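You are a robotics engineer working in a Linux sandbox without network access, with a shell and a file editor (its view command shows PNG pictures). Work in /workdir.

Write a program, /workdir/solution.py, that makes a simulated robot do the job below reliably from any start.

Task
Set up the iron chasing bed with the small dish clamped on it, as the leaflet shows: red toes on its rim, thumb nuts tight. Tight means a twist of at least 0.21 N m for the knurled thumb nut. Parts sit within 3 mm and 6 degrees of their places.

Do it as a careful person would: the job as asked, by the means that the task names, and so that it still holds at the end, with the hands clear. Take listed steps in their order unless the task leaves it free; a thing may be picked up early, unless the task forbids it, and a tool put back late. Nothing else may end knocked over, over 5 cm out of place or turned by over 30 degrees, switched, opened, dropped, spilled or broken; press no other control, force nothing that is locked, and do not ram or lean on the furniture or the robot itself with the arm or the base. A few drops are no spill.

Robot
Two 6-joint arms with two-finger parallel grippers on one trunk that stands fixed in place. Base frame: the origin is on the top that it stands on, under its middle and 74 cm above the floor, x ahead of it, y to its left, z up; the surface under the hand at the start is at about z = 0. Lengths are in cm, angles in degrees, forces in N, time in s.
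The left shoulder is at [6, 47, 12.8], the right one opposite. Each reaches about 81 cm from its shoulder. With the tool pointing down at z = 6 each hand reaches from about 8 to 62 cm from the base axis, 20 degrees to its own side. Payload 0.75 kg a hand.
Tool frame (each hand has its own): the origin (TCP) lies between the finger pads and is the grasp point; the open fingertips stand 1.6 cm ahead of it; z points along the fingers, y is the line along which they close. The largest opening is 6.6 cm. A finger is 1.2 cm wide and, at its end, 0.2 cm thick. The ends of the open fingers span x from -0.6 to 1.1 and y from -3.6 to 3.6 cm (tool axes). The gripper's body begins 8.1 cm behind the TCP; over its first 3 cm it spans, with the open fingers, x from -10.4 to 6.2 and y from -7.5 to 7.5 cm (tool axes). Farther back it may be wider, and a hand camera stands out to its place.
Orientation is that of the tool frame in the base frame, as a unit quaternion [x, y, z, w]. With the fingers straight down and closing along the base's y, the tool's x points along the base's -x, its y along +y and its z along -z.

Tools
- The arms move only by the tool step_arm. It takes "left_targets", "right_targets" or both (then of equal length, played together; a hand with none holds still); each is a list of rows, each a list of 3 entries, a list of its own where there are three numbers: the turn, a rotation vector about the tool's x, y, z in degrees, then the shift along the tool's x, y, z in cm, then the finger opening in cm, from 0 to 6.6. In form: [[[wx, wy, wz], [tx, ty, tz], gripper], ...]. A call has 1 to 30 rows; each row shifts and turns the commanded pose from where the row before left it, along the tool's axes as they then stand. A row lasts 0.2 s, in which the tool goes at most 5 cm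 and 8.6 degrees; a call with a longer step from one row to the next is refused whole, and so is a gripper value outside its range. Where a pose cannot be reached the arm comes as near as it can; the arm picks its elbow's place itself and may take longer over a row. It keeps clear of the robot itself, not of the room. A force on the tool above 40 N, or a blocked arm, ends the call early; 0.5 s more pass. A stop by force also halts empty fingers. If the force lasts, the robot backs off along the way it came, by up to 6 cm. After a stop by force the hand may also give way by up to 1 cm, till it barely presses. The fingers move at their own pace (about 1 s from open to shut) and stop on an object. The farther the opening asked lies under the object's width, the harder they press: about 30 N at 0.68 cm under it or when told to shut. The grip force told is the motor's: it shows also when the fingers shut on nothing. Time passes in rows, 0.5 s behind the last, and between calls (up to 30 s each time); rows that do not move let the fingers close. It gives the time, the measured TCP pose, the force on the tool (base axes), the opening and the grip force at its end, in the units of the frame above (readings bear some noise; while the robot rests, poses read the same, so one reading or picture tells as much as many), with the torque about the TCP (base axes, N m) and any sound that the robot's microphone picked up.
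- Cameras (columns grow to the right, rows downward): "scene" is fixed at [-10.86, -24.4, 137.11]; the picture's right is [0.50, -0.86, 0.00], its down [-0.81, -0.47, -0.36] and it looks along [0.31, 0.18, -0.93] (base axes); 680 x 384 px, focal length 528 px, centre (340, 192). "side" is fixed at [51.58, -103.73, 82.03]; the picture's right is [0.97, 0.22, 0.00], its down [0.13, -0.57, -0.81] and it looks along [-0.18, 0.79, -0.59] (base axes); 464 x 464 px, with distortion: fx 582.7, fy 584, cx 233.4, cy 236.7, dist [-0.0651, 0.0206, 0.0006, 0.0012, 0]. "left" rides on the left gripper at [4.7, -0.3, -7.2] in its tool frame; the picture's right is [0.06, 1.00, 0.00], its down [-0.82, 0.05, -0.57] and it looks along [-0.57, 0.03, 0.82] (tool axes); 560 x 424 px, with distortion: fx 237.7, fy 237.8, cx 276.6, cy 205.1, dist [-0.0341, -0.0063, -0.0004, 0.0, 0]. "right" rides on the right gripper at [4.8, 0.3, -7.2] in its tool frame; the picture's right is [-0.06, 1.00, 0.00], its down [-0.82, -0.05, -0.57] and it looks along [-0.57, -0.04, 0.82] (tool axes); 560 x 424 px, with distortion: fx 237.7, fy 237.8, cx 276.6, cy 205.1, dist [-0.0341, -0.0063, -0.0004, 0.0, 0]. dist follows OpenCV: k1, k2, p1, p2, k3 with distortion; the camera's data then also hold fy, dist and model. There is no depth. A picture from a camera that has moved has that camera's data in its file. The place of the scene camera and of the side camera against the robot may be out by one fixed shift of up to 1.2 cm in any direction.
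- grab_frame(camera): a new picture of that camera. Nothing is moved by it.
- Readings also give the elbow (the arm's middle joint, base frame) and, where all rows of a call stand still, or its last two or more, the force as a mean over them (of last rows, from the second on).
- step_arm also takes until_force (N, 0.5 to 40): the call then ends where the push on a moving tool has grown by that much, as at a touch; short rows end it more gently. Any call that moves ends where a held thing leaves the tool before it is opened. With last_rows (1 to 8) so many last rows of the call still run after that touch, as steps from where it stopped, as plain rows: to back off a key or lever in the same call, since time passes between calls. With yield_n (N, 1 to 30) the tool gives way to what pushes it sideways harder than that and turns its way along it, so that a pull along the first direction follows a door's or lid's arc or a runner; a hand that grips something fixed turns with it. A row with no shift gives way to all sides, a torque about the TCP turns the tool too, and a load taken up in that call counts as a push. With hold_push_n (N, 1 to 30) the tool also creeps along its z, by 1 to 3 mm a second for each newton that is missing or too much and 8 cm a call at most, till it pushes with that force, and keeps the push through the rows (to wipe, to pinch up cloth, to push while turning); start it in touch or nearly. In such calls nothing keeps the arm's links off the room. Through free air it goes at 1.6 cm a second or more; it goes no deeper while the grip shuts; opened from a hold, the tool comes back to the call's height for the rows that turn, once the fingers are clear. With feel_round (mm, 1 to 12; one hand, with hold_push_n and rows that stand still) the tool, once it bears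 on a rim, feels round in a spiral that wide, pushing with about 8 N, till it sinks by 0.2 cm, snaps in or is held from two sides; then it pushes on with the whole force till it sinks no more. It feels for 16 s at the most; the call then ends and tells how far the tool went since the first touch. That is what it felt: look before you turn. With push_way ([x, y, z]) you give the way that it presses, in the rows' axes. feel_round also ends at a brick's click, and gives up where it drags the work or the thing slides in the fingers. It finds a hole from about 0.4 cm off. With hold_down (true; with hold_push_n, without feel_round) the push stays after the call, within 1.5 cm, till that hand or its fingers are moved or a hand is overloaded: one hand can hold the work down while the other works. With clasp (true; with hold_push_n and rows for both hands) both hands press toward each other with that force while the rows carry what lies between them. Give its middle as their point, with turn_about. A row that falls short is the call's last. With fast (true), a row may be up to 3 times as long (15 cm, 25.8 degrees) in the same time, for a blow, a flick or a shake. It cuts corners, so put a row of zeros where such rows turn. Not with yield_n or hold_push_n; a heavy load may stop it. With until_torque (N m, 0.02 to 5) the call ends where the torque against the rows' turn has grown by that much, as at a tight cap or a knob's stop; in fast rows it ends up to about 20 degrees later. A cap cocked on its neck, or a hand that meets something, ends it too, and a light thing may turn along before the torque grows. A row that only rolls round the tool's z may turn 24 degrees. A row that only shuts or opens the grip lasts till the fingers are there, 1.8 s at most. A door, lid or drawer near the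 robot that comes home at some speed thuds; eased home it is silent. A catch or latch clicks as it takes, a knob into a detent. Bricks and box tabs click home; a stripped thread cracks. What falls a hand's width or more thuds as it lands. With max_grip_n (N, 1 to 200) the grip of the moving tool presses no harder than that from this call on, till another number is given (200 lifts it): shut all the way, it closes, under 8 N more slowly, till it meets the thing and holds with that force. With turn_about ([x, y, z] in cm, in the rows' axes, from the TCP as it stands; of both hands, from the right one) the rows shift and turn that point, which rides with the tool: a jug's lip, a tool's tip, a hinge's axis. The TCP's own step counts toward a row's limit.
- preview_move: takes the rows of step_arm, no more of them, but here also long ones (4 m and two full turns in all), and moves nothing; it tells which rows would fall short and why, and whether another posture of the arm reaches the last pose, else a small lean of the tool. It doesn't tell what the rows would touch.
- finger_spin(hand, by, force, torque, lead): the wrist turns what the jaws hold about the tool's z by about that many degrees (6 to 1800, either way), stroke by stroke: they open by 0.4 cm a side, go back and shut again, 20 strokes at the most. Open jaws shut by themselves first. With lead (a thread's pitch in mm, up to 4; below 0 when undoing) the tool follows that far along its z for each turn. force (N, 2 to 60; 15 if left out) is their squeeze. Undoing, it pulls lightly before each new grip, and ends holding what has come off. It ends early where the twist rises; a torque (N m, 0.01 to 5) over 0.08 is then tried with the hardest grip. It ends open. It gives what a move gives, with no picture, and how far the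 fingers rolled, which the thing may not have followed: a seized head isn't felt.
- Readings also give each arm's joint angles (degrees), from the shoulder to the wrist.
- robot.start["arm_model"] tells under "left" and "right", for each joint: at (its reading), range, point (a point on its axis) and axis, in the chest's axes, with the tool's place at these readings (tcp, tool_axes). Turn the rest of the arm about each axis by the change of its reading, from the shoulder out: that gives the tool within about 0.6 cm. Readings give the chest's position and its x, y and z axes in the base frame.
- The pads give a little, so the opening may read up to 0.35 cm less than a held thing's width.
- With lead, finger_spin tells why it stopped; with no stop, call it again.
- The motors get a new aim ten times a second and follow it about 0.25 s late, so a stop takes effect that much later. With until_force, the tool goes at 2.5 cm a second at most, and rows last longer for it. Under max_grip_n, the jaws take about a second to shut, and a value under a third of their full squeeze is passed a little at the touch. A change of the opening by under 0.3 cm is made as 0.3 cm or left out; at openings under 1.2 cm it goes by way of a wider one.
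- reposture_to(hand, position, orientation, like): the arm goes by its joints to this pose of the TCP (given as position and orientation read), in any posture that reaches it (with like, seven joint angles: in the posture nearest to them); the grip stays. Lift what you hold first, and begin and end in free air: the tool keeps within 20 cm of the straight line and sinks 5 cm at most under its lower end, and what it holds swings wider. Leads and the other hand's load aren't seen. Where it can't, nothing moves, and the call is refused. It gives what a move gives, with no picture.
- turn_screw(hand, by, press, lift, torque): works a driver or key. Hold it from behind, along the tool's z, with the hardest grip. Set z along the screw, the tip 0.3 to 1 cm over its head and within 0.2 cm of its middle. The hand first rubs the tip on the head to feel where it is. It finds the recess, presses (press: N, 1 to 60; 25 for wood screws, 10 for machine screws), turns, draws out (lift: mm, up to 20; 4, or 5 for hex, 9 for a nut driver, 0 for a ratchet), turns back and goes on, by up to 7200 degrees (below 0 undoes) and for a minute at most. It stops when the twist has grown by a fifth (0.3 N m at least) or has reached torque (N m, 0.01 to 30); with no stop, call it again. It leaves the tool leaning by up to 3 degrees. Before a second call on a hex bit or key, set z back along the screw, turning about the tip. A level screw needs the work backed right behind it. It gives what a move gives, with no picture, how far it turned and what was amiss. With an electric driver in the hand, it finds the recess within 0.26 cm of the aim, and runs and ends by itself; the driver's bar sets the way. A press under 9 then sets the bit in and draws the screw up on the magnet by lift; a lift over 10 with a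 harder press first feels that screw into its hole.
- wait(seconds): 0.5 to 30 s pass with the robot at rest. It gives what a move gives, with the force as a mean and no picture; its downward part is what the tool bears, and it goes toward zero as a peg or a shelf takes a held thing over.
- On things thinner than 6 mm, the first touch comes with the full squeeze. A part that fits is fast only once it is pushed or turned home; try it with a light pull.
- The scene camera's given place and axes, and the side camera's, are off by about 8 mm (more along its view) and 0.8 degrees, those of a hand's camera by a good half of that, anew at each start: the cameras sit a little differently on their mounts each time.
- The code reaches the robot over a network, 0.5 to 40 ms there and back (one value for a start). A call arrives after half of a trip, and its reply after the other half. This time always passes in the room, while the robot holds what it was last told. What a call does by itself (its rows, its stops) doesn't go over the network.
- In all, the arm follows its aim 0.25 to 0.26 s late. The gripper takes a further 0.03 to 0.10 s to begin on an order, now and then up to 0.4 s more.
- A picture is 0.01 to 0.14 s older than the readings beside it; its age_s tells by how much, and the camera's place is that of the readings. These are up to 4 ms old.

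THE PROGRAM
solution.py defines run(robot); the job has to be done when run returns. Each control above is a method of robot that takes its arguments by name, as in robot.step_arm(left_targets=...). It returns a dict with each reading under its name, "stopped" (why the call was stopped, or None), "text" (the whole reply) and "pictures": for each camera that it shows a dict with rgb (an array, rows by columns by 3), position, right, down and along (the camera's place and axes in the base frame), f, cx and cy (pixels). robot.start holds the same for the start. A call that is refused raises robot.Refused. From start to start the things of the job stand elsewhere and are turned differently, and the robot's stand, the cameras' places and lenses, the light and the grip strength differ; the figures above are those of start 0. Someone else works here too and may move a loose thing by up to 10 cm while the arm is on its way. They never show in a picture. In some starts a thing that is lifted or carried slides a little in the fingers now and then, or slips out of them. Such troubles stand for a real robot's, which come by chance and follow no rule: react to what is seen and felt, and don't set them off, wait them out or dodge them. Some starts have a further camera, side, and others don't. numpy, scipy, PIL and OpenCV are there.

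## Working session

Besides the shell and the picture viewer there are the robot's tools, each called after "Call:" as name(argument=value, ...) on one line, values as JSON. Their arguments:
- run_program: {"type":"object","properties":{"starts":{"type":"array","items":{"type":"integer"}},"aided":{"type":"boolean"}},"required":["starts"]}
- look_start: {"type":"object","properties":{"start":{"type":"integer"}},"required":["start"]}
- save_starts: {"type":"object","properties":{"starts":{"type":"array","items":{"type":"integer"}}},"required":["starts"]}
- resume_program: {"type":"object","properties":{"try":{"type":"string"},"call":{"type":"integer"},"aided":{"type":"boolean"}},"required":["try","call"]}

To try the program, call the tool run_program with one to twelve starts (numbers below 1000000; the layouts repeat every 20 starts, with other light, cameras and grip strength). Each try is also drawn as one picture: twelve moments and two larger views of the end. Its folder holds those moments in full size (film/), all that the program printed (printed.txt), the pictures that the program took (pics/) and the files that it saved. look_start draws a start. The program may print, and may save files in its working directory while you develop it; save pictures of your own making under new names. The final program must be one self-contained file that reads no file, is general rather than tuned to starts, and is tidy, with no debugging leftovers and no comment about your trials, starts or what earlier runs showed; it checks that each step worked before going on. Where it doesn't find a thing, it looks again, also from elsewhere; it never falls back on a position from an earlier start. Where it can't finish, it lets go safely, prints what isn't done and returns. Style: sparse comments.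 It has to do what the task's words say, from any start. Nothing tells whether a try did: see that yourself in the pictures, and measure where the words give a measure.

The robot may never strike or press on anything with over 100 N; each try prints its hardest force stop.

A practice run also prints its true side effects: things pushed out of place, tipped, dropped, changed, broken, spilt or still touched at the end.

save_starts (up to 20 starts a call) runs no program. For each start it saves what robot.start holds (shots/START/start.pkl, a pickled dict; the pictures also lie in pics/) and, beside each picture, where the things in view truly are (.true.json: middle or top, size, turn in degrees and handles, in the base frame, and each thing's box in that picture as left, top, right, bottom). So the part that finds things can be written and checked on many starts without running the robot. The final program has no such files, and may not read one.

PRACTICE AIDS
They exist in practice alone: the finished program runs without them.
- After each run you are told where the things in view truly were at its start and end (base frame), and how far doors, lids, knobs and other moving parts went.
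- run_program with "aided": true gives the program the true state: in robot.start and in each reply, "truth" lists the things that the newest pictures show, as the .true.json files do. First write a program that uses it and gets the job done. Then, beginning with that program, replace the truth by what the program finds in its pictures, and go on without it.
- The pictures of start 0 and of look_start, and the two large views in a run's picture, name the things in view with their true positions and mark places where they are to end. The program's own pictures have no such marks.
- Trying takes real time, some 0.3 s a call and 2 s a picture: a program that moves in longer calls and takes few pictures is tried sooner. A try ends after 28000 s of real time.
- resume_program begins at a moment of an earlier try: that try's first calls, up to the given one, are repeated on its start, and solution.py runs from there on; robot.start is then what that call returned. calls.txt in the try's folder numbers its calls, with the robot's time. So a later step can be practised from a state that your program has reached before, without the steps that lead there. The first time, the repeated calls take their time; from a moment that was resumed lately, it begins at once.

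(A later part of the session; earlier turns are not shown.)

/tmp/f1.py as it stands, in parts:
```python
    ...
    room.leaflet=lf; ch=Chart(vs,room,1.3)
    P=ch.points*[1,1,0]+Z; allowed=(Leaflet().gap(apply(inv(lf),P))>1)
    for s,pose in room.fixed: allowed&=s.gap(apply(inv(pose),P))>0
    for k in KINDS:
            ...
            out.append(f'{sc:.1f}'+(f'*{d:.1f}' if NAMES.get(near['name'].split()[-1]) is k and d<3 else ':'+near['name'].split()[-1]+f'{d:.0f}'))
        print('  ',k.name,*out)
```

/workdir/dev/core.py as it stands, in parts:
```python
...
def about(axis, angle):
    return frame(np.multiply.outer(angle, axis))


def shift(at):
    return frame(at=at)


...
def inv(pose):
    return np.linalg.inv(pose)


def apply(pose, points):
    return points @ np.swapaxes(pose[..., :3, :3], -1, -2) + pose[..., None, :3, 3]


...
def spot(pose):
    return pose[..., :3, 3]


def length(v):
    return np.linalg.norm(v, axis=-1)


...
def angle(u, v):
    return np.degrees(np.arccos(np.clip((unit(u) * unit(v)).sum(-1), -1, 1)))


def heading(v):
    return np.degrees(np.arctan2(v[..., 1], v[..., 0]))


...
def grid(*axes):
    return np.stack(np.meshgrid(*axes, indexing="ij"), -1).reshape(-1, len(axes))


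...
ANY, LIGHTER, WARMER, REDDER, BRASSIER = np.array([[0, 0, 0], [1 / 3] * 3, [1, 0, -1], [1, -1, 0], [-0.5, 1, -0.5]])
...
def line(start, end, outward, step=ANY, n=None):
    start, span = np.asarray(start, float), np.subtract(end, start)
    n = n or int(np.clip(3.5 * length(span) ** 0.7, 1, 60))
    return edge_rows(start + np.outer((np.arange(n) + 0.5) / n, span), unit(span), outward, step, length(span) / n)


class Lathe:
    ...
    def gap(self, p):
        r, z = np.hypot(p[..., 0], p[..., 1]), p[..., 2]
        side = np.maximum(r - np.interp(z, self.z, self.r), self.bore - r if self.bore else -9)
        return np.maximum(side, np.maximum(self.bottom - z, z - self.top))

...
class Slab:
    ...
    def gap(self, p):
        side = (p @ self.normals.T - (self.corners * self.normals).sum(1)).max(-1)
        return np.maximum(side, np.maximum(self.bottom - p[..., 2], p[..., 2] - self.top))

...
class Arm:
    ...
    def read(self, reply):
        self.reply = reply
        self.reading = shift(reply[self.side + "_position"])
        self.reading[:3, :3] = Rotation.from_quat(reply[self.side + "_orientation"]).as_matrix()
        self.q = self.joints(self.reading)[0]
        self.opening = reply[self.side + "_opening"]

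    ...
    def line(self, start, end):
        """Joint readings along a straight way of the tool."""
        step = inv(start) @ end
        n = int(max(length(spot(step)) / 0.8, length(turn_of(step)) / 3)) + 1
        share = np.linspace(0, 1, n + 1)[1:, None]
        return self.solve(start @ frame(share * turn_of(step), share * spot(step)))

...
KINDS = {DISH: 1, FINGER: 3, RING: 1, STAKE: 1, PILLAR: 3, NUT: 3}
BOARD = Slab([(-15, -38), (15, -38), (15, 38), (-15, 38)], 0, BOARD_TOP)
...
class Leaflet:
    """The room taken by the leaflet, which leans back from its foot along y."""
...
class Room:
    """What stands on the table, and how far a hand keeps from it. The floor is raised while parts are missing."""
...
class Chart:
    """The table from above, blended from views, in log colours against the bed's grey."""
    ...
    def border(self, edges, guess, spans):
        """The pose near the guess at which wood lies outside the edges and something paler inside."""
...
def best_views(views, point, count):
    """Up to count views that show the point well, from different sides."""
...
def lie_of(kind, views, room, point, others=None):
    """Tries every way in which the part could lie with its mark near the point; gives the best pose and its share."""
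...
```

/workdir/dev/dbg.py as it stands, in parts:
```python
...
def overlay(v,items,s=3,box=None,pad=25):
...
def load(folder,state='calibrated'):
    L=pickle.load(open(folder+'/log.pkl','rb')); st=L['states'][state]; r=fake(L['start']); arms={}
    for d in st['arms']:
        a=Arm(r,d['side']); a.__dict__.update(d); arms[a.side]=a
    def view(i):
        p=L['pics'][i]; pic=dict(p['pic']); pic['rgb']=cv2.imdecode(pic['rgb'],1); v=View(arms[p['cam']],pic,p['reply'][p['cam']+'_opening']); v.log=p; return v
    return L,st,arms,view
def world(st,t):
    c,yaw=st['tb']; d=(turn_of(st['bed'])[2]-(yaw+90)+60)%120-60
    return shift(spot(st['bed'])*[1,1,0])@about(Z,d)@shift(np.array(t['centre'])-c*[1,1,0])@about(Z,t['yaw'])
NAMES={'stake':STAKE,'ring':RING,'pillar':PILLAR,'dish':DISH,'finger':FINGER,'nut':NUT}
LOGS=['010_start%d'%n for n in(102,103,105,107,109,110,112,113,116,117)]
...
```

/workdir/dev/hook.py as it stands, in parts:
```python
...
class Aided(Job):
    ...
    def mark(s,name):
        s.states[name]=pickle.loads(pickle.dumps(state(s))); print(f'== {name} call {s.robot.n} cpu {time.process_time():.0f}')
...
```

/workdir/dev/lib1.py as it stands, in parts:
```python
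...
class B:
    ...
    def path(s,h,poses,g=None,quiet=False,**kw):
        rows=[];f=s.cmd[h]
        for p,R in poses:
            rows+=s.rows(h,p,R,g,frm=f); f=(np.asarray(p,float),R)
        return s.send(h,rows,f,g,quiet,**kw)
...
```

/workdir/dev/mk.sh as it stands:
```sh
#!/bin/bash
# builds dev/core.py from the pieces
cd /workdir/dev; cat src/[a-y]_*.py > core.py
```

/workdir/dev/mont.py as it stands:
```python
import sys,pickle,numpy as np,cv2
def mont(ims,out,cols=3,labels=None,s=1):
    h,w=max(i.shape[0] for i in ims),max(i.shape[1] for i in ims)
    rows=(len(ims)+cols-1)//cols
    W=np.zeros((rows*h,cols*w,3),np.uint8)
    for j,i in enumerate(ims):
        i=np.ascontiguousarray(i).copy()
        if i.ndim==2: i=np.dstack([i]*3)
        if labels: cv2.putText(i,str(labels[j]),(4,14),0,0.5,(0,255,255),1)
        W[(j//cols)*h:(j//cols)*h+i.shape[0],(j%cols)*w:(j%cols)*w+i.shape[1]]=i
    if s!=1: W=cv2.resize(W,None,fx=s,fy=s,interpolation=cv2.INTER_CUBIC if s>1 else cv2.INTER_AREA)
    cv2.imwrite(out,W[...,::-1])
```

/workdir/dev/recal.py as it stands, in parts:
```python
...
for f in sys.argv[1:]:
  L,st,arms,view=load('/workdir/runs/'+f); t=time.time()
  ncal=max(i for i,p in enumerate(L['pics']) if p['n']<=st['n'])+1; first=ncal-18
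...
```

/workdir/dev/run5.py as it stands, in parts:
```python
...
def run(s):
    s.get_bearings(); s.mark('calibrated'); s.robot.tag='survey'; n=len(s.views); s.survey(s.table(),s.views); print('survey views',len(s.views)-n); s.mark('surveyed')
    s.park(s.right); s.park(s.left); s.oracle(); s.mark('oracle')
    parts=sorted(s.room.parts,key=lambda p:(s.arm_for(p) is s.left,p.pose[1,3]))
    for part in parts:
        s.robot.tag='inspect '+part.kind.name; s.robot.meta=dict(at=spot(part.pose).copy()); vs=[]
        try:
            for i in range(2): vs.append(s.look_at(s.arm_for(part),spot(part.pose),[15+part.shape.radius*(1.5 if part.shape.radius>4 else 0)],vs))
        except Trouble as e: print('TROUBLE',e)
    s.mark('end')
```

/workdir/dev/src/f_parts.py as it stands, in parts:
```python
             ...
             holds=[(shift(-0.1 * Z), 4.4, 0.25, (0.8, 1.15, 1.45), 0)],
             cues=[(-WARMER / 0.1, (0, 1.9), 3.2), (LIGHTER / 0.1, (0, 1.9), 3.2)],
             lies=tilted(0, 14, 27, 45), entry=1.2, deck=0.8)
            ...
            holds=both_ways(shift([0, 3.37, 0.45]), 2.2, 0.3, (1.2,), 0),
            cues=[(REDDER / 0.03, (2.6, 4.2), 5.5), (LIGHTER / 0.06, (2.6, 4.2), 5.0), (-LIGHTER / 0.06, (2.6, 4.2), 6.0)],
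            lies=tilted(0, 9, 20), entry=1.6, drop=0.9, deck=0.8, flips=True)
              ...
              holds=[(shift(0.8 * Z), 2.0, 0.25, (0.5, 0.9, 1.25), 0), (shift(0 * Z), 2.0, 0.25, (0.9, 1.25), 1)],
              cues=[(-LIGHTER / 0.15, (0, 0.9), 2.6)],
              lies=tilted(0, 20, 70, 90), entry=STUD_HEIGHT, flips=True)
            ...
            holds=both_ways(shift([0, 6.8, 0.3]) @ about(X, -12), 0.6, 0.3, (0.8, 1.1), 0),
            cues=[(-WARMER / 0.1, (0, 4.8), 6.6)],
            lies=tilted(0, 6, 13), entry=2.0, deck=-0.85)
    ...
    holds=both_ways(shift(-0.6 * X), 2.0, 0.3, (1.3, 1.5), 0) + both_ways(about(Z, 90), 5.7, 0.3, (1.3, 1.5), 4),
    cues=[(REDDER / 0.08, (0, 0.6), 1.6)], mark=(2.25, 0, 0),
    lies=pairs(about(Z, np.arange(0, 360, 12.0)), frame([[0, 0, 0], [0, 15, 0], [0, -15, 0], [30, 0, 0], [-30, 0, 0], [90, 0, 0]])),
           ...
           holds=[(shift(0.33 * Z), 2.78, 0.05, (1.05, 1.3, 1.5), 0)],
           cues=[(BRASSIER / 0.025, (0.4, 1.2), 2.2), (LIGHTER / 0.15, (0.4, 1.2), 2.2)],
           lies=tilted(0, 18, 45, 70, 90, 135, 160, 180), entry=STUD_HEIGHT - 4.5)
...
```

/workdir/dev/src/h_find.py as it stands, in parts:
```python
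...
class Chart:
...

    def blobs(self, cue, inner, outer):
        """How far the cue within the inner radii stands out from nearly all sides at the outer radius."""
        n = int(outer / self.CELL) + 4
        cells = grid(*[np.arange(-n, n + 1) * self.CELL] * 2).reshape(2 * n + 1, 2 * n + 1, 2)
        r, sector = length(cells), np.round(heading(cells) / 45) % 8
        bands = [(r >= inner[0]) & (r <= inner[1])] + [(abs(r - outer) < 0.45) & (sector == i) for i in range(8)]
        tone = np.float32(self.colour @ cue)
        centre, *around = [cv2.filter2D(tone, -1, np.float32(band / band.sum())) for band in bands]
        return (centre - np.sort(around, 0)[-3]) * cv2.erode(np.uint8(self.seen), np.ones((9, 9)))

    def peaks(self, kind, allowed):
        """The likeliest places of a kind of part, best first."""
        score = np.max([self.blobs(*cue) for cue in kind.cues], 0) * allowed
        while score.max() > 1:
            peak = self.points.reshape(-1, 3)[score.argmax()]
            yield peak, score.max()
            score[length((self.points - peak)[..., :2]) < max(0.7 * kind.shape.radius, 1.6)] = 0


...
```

```bash
cd /workdir; python3 - <<'E'
p='/workdir/dev/src/h_find.py'; s=open(p).read()
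a=s.index('    def blobs('); b=s.index('    def peaks(')
s=s[:a]+'''    def blobs(self, cue, inner, outer):
        """How far the colour at the inner radius stands out, on nearly all sides, from that at the outer one."""
        n = int(max(inner, outer) / self.CELL) + 4
        cells = grid(*[np.arange(-n, n + 1) * self.CELL] * 2).reshape(2 * n + 1, 2 * n + 1, 2)
        steps = []
        for side in range(8):
            first, second = ((abs(length(cells) - r) < 0.45) & (np.round(heading(cells) / 45) % 8 == side) for r in (inner, outer))
            step = cv2.filter2D(self.colour, -1, np.float32(first / first.sum() - second / second.sum()))
            steps.append(step @ cue if cue.any() else length(step) / 0.1)
        return np.sort(steps, 0)[1:4].mean(0) * cv2.erode(np.uint8(self.seen), np.ones((9, 9)))

'''+s[b:]
open(p,'w').write(s)
p='/workdir/dev/src/f_parts.py'; s=open(p).read()
s=s.replace("[(-WARMER / 0.1, (0, 1.9), 3.2), (LIGHTER / 0.1, (0, 1.9), 3.2)]","[(-WARMER / 0.1, 1.5, 3.0), (LIGHTER / 0.1, 1.5, 2.9)]")
s=s.replace("[(REDDER / 0.03, (2.6, 4.2), 5.5), (LIGHTER / 0.06, (2.6, 4.2), 5.0), (-LIGHTER / 0.06, (2.6, 4.2), 6.0)]","[(REDDER / 0.02, 3.6, 5.4), (LIGHTER / 0.05, 3.7, 4.9)]")
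s=s.replace("[(-LIGHTER / 0.15, (0, 0.9), 2.6)]","[(-LIGHTER / 0.15, 0.5, 2.6)]")
s=s.replace("[(-WARMER / 0.1, (0, 4.8), 6.6)]","[(-WARMER / 0.1, 4.5, 6.6)]")
s=s.replace("[(REDDER / 0.08, (0, 0.6), 1.6)]","[(REDDER / 0.15, 0.3, 1.6)]")
s=s.replace("[(BRASSIER / 0.025, (0.4, 1.2), 2.2), (LIGHTER / 0.15, (0.4, 1.2), 2.2)]","[(BRASSIER / 0.03, 0.85, 2.1), (LIGHTER / 0.15, 0.85, 2.0)]")
open(p,'w').write(s)
p='/tmp/f1.py'; s=open(p).read()
s=s.replace("        print('  ',k.name,*out)","""        print('  ',k.name,*out)
        for t in U:
            if NAMES.get(t['name'].split()[-1]) is k: allowed&=k.shape.gap(apply(inv(world(st,t)),P*[1,1,0]+Z*t['centre'][2]))>.7; allowed&=length((P-spot(world(st,t)))[...,:2])>(k.shape.radius+1 if k.round else 1)""")
s=s.replace("allowed=(Leaflet().gap(apply(inv(lf),P))>1)","Q=apply(inv(lf),P); allowed=((Q[...,0]<-1)|(abs(Q[...,1])>22+Q[...,0]))&(P[...,0]<62)&(abs(P[...,1])<53)&(P[...,0]>3)")
s=s.replace("apply(inv(pose),P))>0","apply(inv(pose),P))>1")
open(p,'w').write(s)
E
dev/mk.sh; export OMP_NUM_THREADS=1 OPENBLAS_NUM_THREADS=1; time (python3 /tmp/f1.py 0 > /tmp/o0 2>&1 & python3 /tmp/f1.py 1 > /tmp/o1 2>&1; wait); cat /tmp/o0 /tmp/o1 | grep -v board | sort -s -k1,1
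```

```text
   clamp finger 4.5*2.1 3.5*2.0 3.2*2.5
   clamp finger 3.9*2.1 3.2*2.2 2.8*2.2
   clamp finger 3.7*2.2 3.3*2.6 3.2*2.5
   clamp finger 3.7*2.5 3.5*2.0 3.2*2.8
   clamp finger 3.1*2.5 2.2*2.1 2.1*2.6
   clamp finger 3.7*2.3 3.3*2.3 3.0*2.3
   clamp finger 4.4*2.1 3.4*2.5 2.4*2.2
   clamp finger 5.5*1.9 3.8*2.2 3.6*2.1
   clamp finger 3.8*2.2 3.7*2.5 3.1*2.5
   clamp finger 3.6*2.2 3.5*2.1 3.4*2.3
   dish 5.3*0.4
   dish 6.0*0.1 1.3:finger8
   dish 6.5*0.2
   dish 5.4*0.2 1.1:pillar6
   dish 6.4*0.2
   dish 6.2*0.1
   dish 5.8*0.3
   dish 5.5*0.3
   dish 4.9*0.2 1.0:stake4
   dish 5.9*0.4
   pillar 5.6*0.2 5.2*0.5 3.5*2.1 3.4:nut2 3.1:ring13 3.0:ring15 2.9:leaflet14
   pillar 5.9*0.3 4.8*0.4 4.0*0.4 3.3*1.3 3.2:ring9 2.9:ring10 2.8:stake3
   pillar 5.7*0.4 4.9*0.9 4.6*0.5 3.1:dish8 2.5:dish8 2.3:ring9 2.2:ring9
   pillar 7.2*0.4 5.9*0.1 5.4*0.3 3.2*2.0 3.0*1.5 2.6:ring6 2.4:finger3
   pillar 7.9*0.1 7.2*0.6 6.0*0.6 2.7*1.7 2.5*1.1 2.4*2.1 2.1:nut2
   pillar 6.6*0.1 2.6:nut2 2.6*2.3 2.3*0.5 2.3:dish8 2.2*1.6 2.2*1.7
   pillar 6.7*0.4 6.1*0.2 4.0*0.2 2.9:finger2 2.5*1.4 2.2*1.4 2.0:finger2
   pillar 6.2*0.1 5.5*0.5 4.6*0.4 3.1:nut2 2.2:dish17 2.1*1.1 2.1:nut2
   pillar 7.5*0.0 7.2*0.1 4.9*0.7 3.9:finger2 3.3*1.6 3.1*1.5 2.2*1.6
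   pillar 7.2*0.4 6.2*0.3 4.6*0.1 3.1*1.9 2.8:finger3 2.8:nut2 2.8:ring14
   ring 5.7*0.3 2.4:dish11 2.1:finger7 1.9:ring9 1.6:finger7
   ring 6.4*0.4 2.9:dish12 2.7:dish12 2.1:nut5 2.1:ring9
   ring 5.5*0.5 1.9:dish13 1.9:bed16 1.7:nut5 1.6:ring7
   ring 4.5*0.1 3.1:dish12 2.5:pillar11 2.2:pillar5 2.1:bed16
   ring 5.9*0.3 3.0:pillar14 2.8:stake4 2.5:pillar6 2.2:pillar9
   ring 6.6*0.4 2.9:stake2 2.8:ring7 1.9:ring6 1.9:pillar13
   ring 4.7*0.2 3.1:pillar5 2.0:nut4 1.8:leaflet13 1.8:ring9
   ring 6.4*0.3 3.0:finger6 2.3:dish11 2.1:ring9 2.0:pillar6
   ring 6.3*0.2 2.5:pillar7 2.2:bed17 2.1:ring10 1.9:dish15
   ring 6.3*0.2 2.8:pillar6 2.4:ring9 2.3:dish12 1.7:pillar8
   stake 3.0*0.5 2.0:dish10 1.6:ring7 1.5:finger7 1.3:dish9
   stake 5.2*0.3 2.6:pillar4 2.3:dish11 1.4:finger7 1.4:finger2
   stake 4.1*0.2 1.8:stake6 1.4:pillar8 1.4:nut4 1.4:bed15
   stake 3.1*0.2 2.9:pillar4 2.4:pillar3 1.6:dish10 1.5:bed15
   stake 3.7*0.2 2.0:nut1 1.5:ring14 1.5:pillar5 1.3:dish10
   stake 6.2*0.0 1.7:stake6 1.5:dish10 1.4:pillar0 1.4:ring7
   stake 4.6*0.3 1.5:pillar3 1.4:dish10 1.4*1.7 1.4:nut6
   stake 2.9*0.1 1.7:dish10 1.5:ring7 1.4:nut6 1.3:pillar6
   stake 3.6*0.2 2.9:dish10 1.9:dish10 1.5:pillar4 1.5:bed15
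   stake 3.1*0.2 3.0:dish10 1.8:ring7 1.7:bed15 1.5:dish9
   thumb nut 3.8*0.2 3.6*0.4 3.1*0.2 1.7:dish9 1.1:ring6
   thumb nut 2.5*0.1 2.0*0.4 2.0*0.2 1.6:dish9 1.5:pillar2 1.2:dish8 1.2:finger3
   thumb nut 3.7*0.2 3.0*0.3 2.4*0.2 1.2:finger2
   thumb nut 3.7*0.5 3.0*0.7 2.6*0.1 1.5:finger4 1.1:pillar13 1.0:pillar3
   thumb nut 2.6*0.1 2.3*0.3 1.7*0.4 1.6:dish9 1.2:ring7 1.0:dish9
   thumb nut 4.7*0.2 3.3*0.1 2.4*0.1 1.3:nut4 1.2:ring6
   thumb nut 2.4*0.0 2.4*0.2 2.0:pillar2 1.9*0.1 1.4:finger4 1.0:dish10
   thumb nut 3.3*0.2 3.2*0.2 3.2*0.3 1.4:dish9 1.1:ring6
   thumb nut 3.5*0.2 2.7:pillar3 2.6*0.1 2.3*0.0 1.6:dish9 1.5:dish10 1.4:dish9
   thumb nut 4.0*0.2 3.7*0.1 3.1*0.3 1.6:pillar2 1.6:dish9 1.3:bed14 1.2:pillar2
real	0m23.425s
user	0m44.059s
sys	0m1.803s
```

```bash
cd /workdir; cat > /tmp/f2.py <<'E'
import sys; sys.path.insert(0,'/workdir/dev')
from dbg import *
import itertools
ims=[];labs=[]
for f in (LOGS[int(sys.argv[1])::2]):
    L,st,arms,view=load('/workdir/runs/'+f,'recal'); n=L['states']['surveyed']['n']; vs=[view(i) for i,p in enumerate(L['pics']) if p['n']<=n]
    T=[t for p in L['pics'] if p['n']<=n for t in p['truth']][::-1]; U=[]
    for t in T+L['start']['truth']:
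        if not any(u['name']==t['name'] and length(np.subtract(u['centre'],t['centre']))<1 for u in U): U.append(t)
    room=Room(list(arms.values())); room.bed=st['bed']; t0=time.time()
    ch=Chart(vs,room,0.7); b=spot(room.bed)*[1,1,0]
    room.board,sb=ch.border(BOARD.rims[BOARD.rims[:,2]>0],shift(b),(8,12,6))
    lf,sl=ch.border(line(-21*Y,21*Y,-X),shift(b+[21,-3,0]),(8,14,8))
    room.leaflet=lf; ch=Chart(vs,room,1.3)
    P=ch.points*[1,1,0]+Z; Q=apply(inv(lf),P); allowed=((Q[...,0]<-1)|(abs(Q[...,1])>22+Q[...,0]))&(P[...,0]<62)&(abs(P[...,1])<53)&(P[...,0]>3)
    for s,pose in room.fixed: allowed&=s.gap(apply(inv(pose),P))>1
    close=[view(i) for i,p in enumerate(L['pics']) if p['tag'].startswith('inspect')]
    for k in KINDS:
        out=[];out2=[]
        for p,sc in itertools.islice(ch.peaks(k,allowed),KINDS[k]+2):
            bv=best_views(vs,p,4); t0=time.time()
            if not bv: out.append('noview'); continue
            pose,share=lie_of(k,bv,room,p); c=[t for t in U if NAMES.get(t['name'].split()[-1]) is k]
            t=min(c,key=lambda t:length(spot(world(st,t))-spot(pose))); d=length(spot(world(st,t))-spot(pose))
            out.append(f'[{len(bv)} {share:.2f}'+(f' d{d:.1f} t{angle(pose[:3,2],Z):.0f}/{t["tilt"]}]' if d<2.5 else ' FALSE]'))
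            if d<2.5:
                cv=[v for v in close if length(v.log['meta']['at']-spot(pose))<2.5 and v.log['tag'].endswith(k.name)]
                if cv:
                    t=min([u for u in cv[0].log['truth'] if u['name']==t['name']],key=lambda t:length(spot(world(st,t))-spot(pose)))
                    pose,share=lie_of(k,cv,room,apply(pose,k.mark[None])[0]); d=spot(pose)-spot(world(st,t))
                    out2.append(f'[{share:.2f} d{length(d[:2]):.1f} z{d[2]:.1f} t{angle(pose[:3,2],Z):.0f}/{t["tilt"]}]')
        print(k.name,f[-3:],*out,'CLOSE',*out2)
        for t in U:
            if NAMES.get(t['name'].split()[-1]) is k: allowed&=k.shape.gap(apply(inv(world(st,t)),P*[1,1,0]+Z*t['centre'][2]))>.7; allowed&=length((P-spot(world(st,t)))[...,:2])>(k.shape.radius+1 if k.round else 1)
E
export OMP_NUM_THREADS=1 OPENBLAS_NUM_THREADS=1; time (python3 /tmp/f2.py 0 > /tmp/o0 2>&1 & python3 /tmp/f2.py 1 > /tmp/o1 2>&1; wait); cat /tmp/o0 /tmp/o1 | sort -s -k1,1
```

```text
clamp finger 102 [3 0.65 d0.2 t36/34] [2 0.73 d0.1 t1/0] [4 0.59 d0.1 t1/0] CLOSE [0.62 d0.1 z0.1 t36/34] [0.73 d0.1 z-0.0 t2/0] [0.69 d0.0 z0.0 t5/0]
clamp finger 105 [4 0.73 d0.1 t1/0] [4 0.67 d0.1 t4/0] [3 0.72 d0.1 t1/0] CLOSE [0.70 d0.1 z0.0 t0/0] [0.65 d0.1 z0.1 t2/0] [0.72 d0.1 z-0.0 t1/0]
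clamp finger 109 [4 0.60 d0.2 t2/0] [4 0.64 d0.1 t1/0] [3 0.64 d0.1 t1/0] CLOSE [0.67 d0.1 z0.0 t4/0] [0.69 d0.1 z-0.0 t8/0] [0.70 d0.2 z-0.0 t1/0]
clamp finger 112 [4 0.57 d0.6 t15/17] [3 0.60 d0.5 t1/0] [4 0.48 d0.6 t12/0] CLOSE [0.61 d0.4 z0.1 t16/17] [0.62 d0.3 z0.0 t2/0] [0.57 d0.4 z-0.0 t2/0]
clamp finger 116 [4 0.62 d0.4 t4/0] [4 0.39 d0.6 t3/0] [4 0.45 d0.5 t4/0] CLOSE [0.51 d0.2 z0.0 t3/0] [0.68 d0.3 z-0.1 t3/0] [0.69 d0.4 z-0.3 t6/0]
clamp finger 103 [4 0.70 d0.1 t2/0] [1 0.82 d0.2 t0/0] [3 0.73 d0.2 t3/0] CLOSE [0.69 d0.1 z-0.0 t1/0] [0.76 d0.1 z-0.0 t2/0] [0.78 d0.1 z-0.1 t0/0]
clamp finger 107 [3 0.57 d0.2 t16/16] [4 0.62 d0.1 t1/0] [3 0.61 d0.1 t6/0] CLOSE [0.56 d0.1 z0.1 t14/16] [0.66 d0.0 z0.1 t5/0] [0.63 d0.1 z-0.0 t3/0]
clamp finger 110 [4 0.64 d0.2 t23/25] [4 0.71 d0.1 t1/0] [2 0.71 d0.2 t16/16] CLOSE [0.30 d5.7 z1.2 t95/0] [0.66 d0.2 z-0.1 t5/0] [0.67 d0.1 z0.1 t17/16]
clamp finger 113 [3 0.55 d0.1 t18/19] [3 0.57 d0.1 t22/19] [4 0.44 d0.2 t4/0] CLOSE [0.59 d0.2 z0.0 t17/19] [0.59 d0.1 z0.1 t14/19] [0.59 d0.1 z-0.0 t2/0]
clamp finger 117 [4 0.54 d0.1 t1/0] [4 0.65 d0.2 t1/0] [2 0.71 d0.2 t2/0] CLOSE [0.69 d0.0 z-0.0 t0/0] [0.63 d0.1 z0.1 t2/0] [0.75 d0.0 z-0.0 t1/0]
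dish 102 [4 0.61 d0.1 t0/0] CLOSE [0.72 d0.1 z-0.0 t1/0]
dish 105 [2 0.59 d0.2 t1/0] [3 0.14 FALSE] CLOSE [0.70 d0.1 z-0.0 t1/0]
dish 109 [3 0.68 d0.2 t0/0] CLOSE [0.62 d0.2 z0.0 t1/0]
dish 112 [3 0.57 d0.1 t1/0] [4 0.12 FALSE] CLOSE [0.68 d0.1 z-0.0 t1/0]
dish 116 [2 0.81 d0.1 t0/0] CLOSE [0.67 d0.1 z-0.0 t1/0]
dish 103 [2 0.71 d0.2 t0/0] CLOSE [0.61 d0.1 z-0.0 t2/0]
dish 107 [3 0.54 d0.1 t0/0] CLOSE [0.58 d0.1 z-0.0 t1/0]
dish 110 [2 0.59 d0.1 t0/0] CLOSE [0.70 d0.1 z0.0 t1/0]
dish 113 [4 0.55 d0.2 t0/0] [2 0.11 FALSE] CLOSE [0.66 d0.3 z-0.1 t1/0]
dish 117 [4 0.67 d0.2 t0/0] CLOSE [0.68 d0.2 z-0.1 t1/0]
pillar 102 [4 0.68 d0.1 t0/0] [4 0.72 d0.1 t0/0] [4 0.39 d0.8 t77/90] [2 0.36 FALSE] [4 0.28 FALSE] CLOSE [0.60 d0.0 z0.2 t1/0] [0.67 d0.0 z0.1 t1/0] [0.64 d0.0 z0.2 t90/90]
pillar 105 [3 0.69 d0.1 t1/0] [4 0.72 d0.1 t1/0] [4 0.65 d0.2 t0/0] [2 0.74 d0.1 t0/0] [4 0.27 FALSE] CLOSE [0.70 d0.0 z0.1 t0/0] [0.71 d0.0 z0.1 t0/0] [0.74 d0.0 z0.2 t1/0] [0.69 d0.0 z0.1 t0/0]
pillar 109 [4 0.62 d0.1 t1/0] [4 0.68 d0.2 t0/0] [4 0.66 d0.2 t0/0] [2 0.28 FALSE] [2 0.26 FALSE] CLOSE [0.69 d0.1 z0.1 t1/0] [0.67 d0.2 z0.2 t1/0] [0.73 d0.1 z0.1 t0/0]
pillar 112 [4 0.71 d0.1 t0/0] [4 0.74 d0.1 t0/0] [4 0.75 d0.1 t0/0] [4 0.69 d0.1 t0/0] [4 0.74 d0.1 t0/0] CLOSE [0.70 d0.1 z0.1 t1/0] [0.74 d0.0 z0.1 t0/0] [0.70 d0.0 z0.2 t1/0] [0.69 d0.1 z0.1 t1/0] [0.74 d0.0 z0.1 t0/0]
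pillar 116 [4 0.83 d0.1 t0/0] [3 0.84 d0.1 t1/0] [4 0.58 d0.2 t1/0] [4 0.84 d0.1 t0/0] [4 0.83 d0.1 t1/0] CLOSE [0.77 d0.0 z0.1 t0/0] [0.75 d0.0 z0.1 t0/0] [0.69 d0.0 z0.2 t0/0] [0.76 d0.0 z0.1 t0/0] [0.75 d0.0 z0.1 t0/0]
pillar 103 [4 0.66 d0.1 t1/0] [4 0.24 FALSE] [4 0.27 d2.1 t90/90] [4 0.56 d0.2 t92/90] [2 0.24 FALSE] CLOSE [0.69 d0.1 z0.1 t0/0] [0.31 d0.8 z0.4 t71/90] [0.57 d0.1 z0.1 t89/90]
pillar 107 [4 0.63 d0.1 t0/0] [3 0.78 d0.1 t1/0] [3 0.70 d0.0 t0/0] [3 0.30 FALSE] [2 0.78 d0.2 t1/0] CLOSE [0.73 d0.1 z0.1 t1/0] [0.72 d0.0 z0.1 t1/0] [0.64 d0.0 z0.1 t0/0] [0.72 d0.0 z0.1 t1/0]
pillar 110 [4 0.76 d0.1 t0/0] [4 0.68 d0.1 t0/0] [2 0.73 d0.1 t0/0] [4 0.26 FALSE] [4 0.21 FALSE] CLOSE [0.68 d0.1 z0.2 t0/0] [0.65 d0.0 z0.2 t1/0] [0.66 d0.1 z0.2 t0/0]
pillar 113 [3 0.68 d0.1 t1/0] [4 0.67 d0.2 t0/0] [1 0.66 d0.4 t0/0] [3 0.25 FALSE] [3 0.67 d0.1 t1/0] CLOSE [0.73 d0.2 z0.1 t1/0] [0.73 d0.2 z0.1 t1/0] [0.63 d0.3 z0.1 t0/0] [0.73 d0.2 z0.1 t1/0]
pillar 117 [4 0.76 d0.2 t0/0] [2 0.79 d0.1 t0/0] [4 0.76 d0.3 t0/0] [4 0.74 d0.2 t1/0] [2 0.34 FALSE] CLOSE [0.67 d0.2 z0.1 t0/0] [0.67 d0.2 z0.1 t0/0] [0.66 d0.3 z0.1 t0/0] [0.66 d0.2 z0.1 t0/0]
ring 102 [3 0.65 d0.1 t0/0] [3 0.15 FALSE] [3 0.11 FALSE] CLOSE [0.63 d0.1 z0.1 t1/0]
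ring 105 [4 0.66 d0.1 t0/0] [4 0.11 FALSE] [3 0.15 FALSE] CLOSE [0.59 d0.1 z0.2 t1/0]
ring 109 [4 0.53 d0.1 t0/0] [4 0.13 FALSE] [4 0.11 FALSE] CLOSE [0.52 d0.1 z0.1 t1/0]
ring 112 [4 0.50 d0.1 t1/0] [2 0.14 FALSE] [3 0.13 FALSE] CLOSE [0.41 d0.6 z0.1 t1/0]
ring 116 [4 0.43 d0.2 t2/0] [1 0.13 FALSE] [2 0.17 FALSE] CLOSE [0.54 d0.2 z-0.3 t1/0]
ring 103 [4 0.65 d0.1 t0/0] [3 0.12 FALSE] [4 0.11 FALSE] CLOSE [0.59 d0.1 z-0.0 t1/0]
ring 107 [4 0.60 d0.1 t0/0] [4 0.12 FALSE] [1 0.15 FALSE] CLOSE [0.55 d0.0 z0.1 t1/0]
ring 110 [3 0.58 d0.0 t1/0] [1 0.21 FALSE] [3 0.17 FALSE] CLOSE [0.70 d0.1 z0.1 t1/0]
ring 113 [1 0.58 d0.3 t1/0] [3 0.12 FALSE] [4 0.07 FALSE] CLOSE [0.52 d0.1 z0.2 t1/0]
ring 117 [2 0.47 d0.2 t1/0] [4 0.10 FALSE] [4 0.14 FALSE] CLOSE [0.63 d0.0 z0.1 t1/0]
stake 102 [4 0.53 d0.1 t24/22] [3 0.19 FALSE] [4 0.33 FALSE] CLOSE [0.52 d0.1 z-0.0 t22/22]
stake 105 [4 0.43 d0.2 t18/22] [2 0.18 FALSE] [3 0.20 FALSE] CLOSE [0.48 d0.1 z0.1 t22/22]
stake 109 [4 0.52 d0.3 t22/21] [4 0.20 FALSE] [4 0.12 FALSE] CLOSE
stake 112 [4 0.38 d0.2 t5/0] [3 0.21 FALSE] [3 0.21 FALSE] CLOSE [0.42 d0.2 z0.0 t0/0]
stake 116 [2 0.33 d0.8 t9/0] [3 0.21 FALSE] [4 0.22 FALSE] CLOSE [0.58 d0.4 z-0.1 t2/0]
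stake 103 [4 0.58 d0.1 t1/0] [3 0.15 FALSE] [3 0.21 FALSE] CLOSE [0.60 d0.1 z-0.1 t0/0]
stake 107 [4 0.49 d0.2 t3/0] [4 0.21 FALSE] [4 0.15 FALSE] CLOSE [0.49 d0.0 z0.2 t1/0]
stake 110 [4 0.47 d0.1 t1/0] [4 0.17 FALSE] [4 0.16 FALSE] CLOSE [0.67 d0.0 z0.1 t0/0]
stake 113 [3 0.40 d0.1 t1/0] [4 0.20 FALSE] [4 0.19 FALSE] CLOSE [0.49 d0.1 z0.1 t1/0]
stake 117 [4 0.48 d0.2 t25/25] [2 0.33 FALSE] [4 0.23 FALSE] CLOSE [0.53 d0.1 z0.1 t26/25]
thumb nut 102 [2 0.55 d0.1 t88/90] [1 0.70 d0.0 t1/0] [2 0.75 d0.1 t1/0] [3 0.32 FALSE] [4 0.26 FALSE] CLOSE [0.43 d0.1 z0.1 t90/90] [0.73 d0.1 z0.0 t1/0] [0.68 d0.1 z0.0 t1/0]
thumb nut 105 [4 0.62 d0.1 t177/180] [2 0.69 d0.1 t2/0] [4 0.63 d0.1 t12/13] [3 0.32 FALSE] [2 0.26 FALSE] CLOSE [0.58 d0.0 z0.0 t179/180] [0.72 d0.1 z0.1 t0/0] [0.64 d0.1 z0.0 t12/13]
thumb nut 109 [4 0.61 d0.2 t3/0] [3 0.56 d0.2 t5/0] [2 0.55 d0.2 t2/0] [4 0.24 FALSE] CLOSE [0.66 d0.2 z0.0 t1/0] [0.71 d0.3 z0.1 t1/0] [0.62 d0.3 z0.0 t2/0]
thumb nut 112 [3 0.49 d0.5 t4/0] [3 0.56 d0.6 t178/180] [3 0.55 d0.2 t4/0] [4 0.23 FALSE] [4 0.24 FALSE] CLOSE [0.51 d0.3 z0.0 t5/0] [0.56 d0.5 z-0.1 t180/180] [0.71 d0.1 z-0.1 t1/0]
thumb nut 116 [4 0.41 d0.6 t89/90] [3 0.34 d0.3 t21/0] [1 0.63 d0.4 t20/0] [3 0.33 FALSE] [4 0.17 FALSE] CLOSE [0.54 d0.1 z0.1 t90/90] [0.61 d0.5 z0.0 t1/0] [0.63 d0.4 z0.0 t3/0]
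thumb nut 103 [4 0.59 d0.1 t3/0] [4 0.48 d0.1 t2/0] [4 0.61 d0.1 t1/0] [4 0.24 FALSE] [4 0.26 FALSE] CLOSE [0.69 d0.1 z0.0 t1/0] [0.57 d0.1 z-0.1 t3/0] [0.67 d0.2 z0.0 t2/0]
thumb nut 107 [4 0.53 d0.2 t5/0] [4 0.51 d0.1 t12/14] [4 0.26 FALSE] [3 0.54 d0.2 t3/0] [3 0.24 FALSE] CLOSE [0.65 d0.1 z0.1 t0/0] [0.60 d0.0 z0.2 t17/14] [0.56 d0.0 z0.1 t1/0]
thumb nut 110 [3 0.64 d0.1 t2/0] [4 0.63 d0.2 t3/0] [3 0.62 d0.2 t4/0] [4 0.27 FALSE] [4 0.18 FALSE] CLOSE [0.64 d0.1 z0.1 t1/0] [0.64 d0.0 z0.0 t0/0] [0.65 d0.1 z0.0 t2/0]
thumb nut 113 [4 0.49 d0.2 t1/0] [1 0.51 FALSE] [3 0.44 d0.2 t15/0] [4 0.48 d0.1 t4/0] [4 0.21 FALSE] CLOSE [0.70 d0.2 z0.0 t1/0] [0.73 d0.3 z0.1 t2/0] [0.51 d0.1 z0.0 t3/0]
thumb nut 117 [3 0.69 d0.2 t5/0] [4 0.71 d0.2 t15/16] [4 0.55 d0.2 t3/0] [4 0.25 FALSE] [2 0.29 FALSE] CLOSE [0.69 d0.1 z0.1 t2/0] [0.64 d0.1 z0.2 t14/16] [0.74 d0.2 z0.2 t0/0]
real	0m47.729s
user	1m33.061s
sys	0m1.641s
```

```bash
cd /workdir; cat > /tmp/f3.py <<'E'
import sys; sys.path.insert(0,'/workdir/dev')
from dbg import *
ims=[]
for f,name in(('010_start103','pillar'),('010_start102','pillar'),('010_start112','ring'),('010_start112','stake'),('010_start102','nut')):
    L,st,arms,view=load('/workdir/runs/'+f,'recal'); room=Room(list(arms.values())); room.bed=st['bed']
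    room.board=world(st,[t for t in L['start']['truth'] if 'board' in t['name']][0])@about(Z,90)
    c=[view(i) for i,p in enumerate(L['pics']) if p['tag'].endswith(name)]; k=NAMES[name]
    for vs in zip(c[::2],c[1::2]):
        t=min(vs[0].log['truth'],key=lambda t:length(spot(world(st,t))-vs[0].log['meta']['at']))
        if name in('pillar','nut') and t['tilt']<5: continue
        pose,sh=lie_of(k,vs,room,spot(world(st,t))); print(f,sh,spot(pose)-spot(world(st,t)),angle(pose[:3,2],Z))
        ims+=[overlay(v,[(k.shape,inv(v.pose)@pose)],3 if name!='ring' else 2,330) for v in vs]
mont(ims,'/tmp/m.png',4)
E
python3 /tmp/f3.py
```

```text
010_start103 0.5604328227955859 [-0.04 -0.05  0.06] 90.47800588904781
010_start103 0.4923271413931221 [-0.11 -0.04  0.16] 90.64028527100946
010_start102 0.6416697543152188 [-0.01 -0.    0.15] 90.38626661875794
010_start112 0.40415103988454176 [0.51 0.21 0.13] 0.7066051743019145
010_start112 0.41731589676100606 [0.24 0.01 0.03] 0.371255094062872
010_start102 0.43317281486953335 [-0.11  0.02  0.13] 90.16404750775627
```

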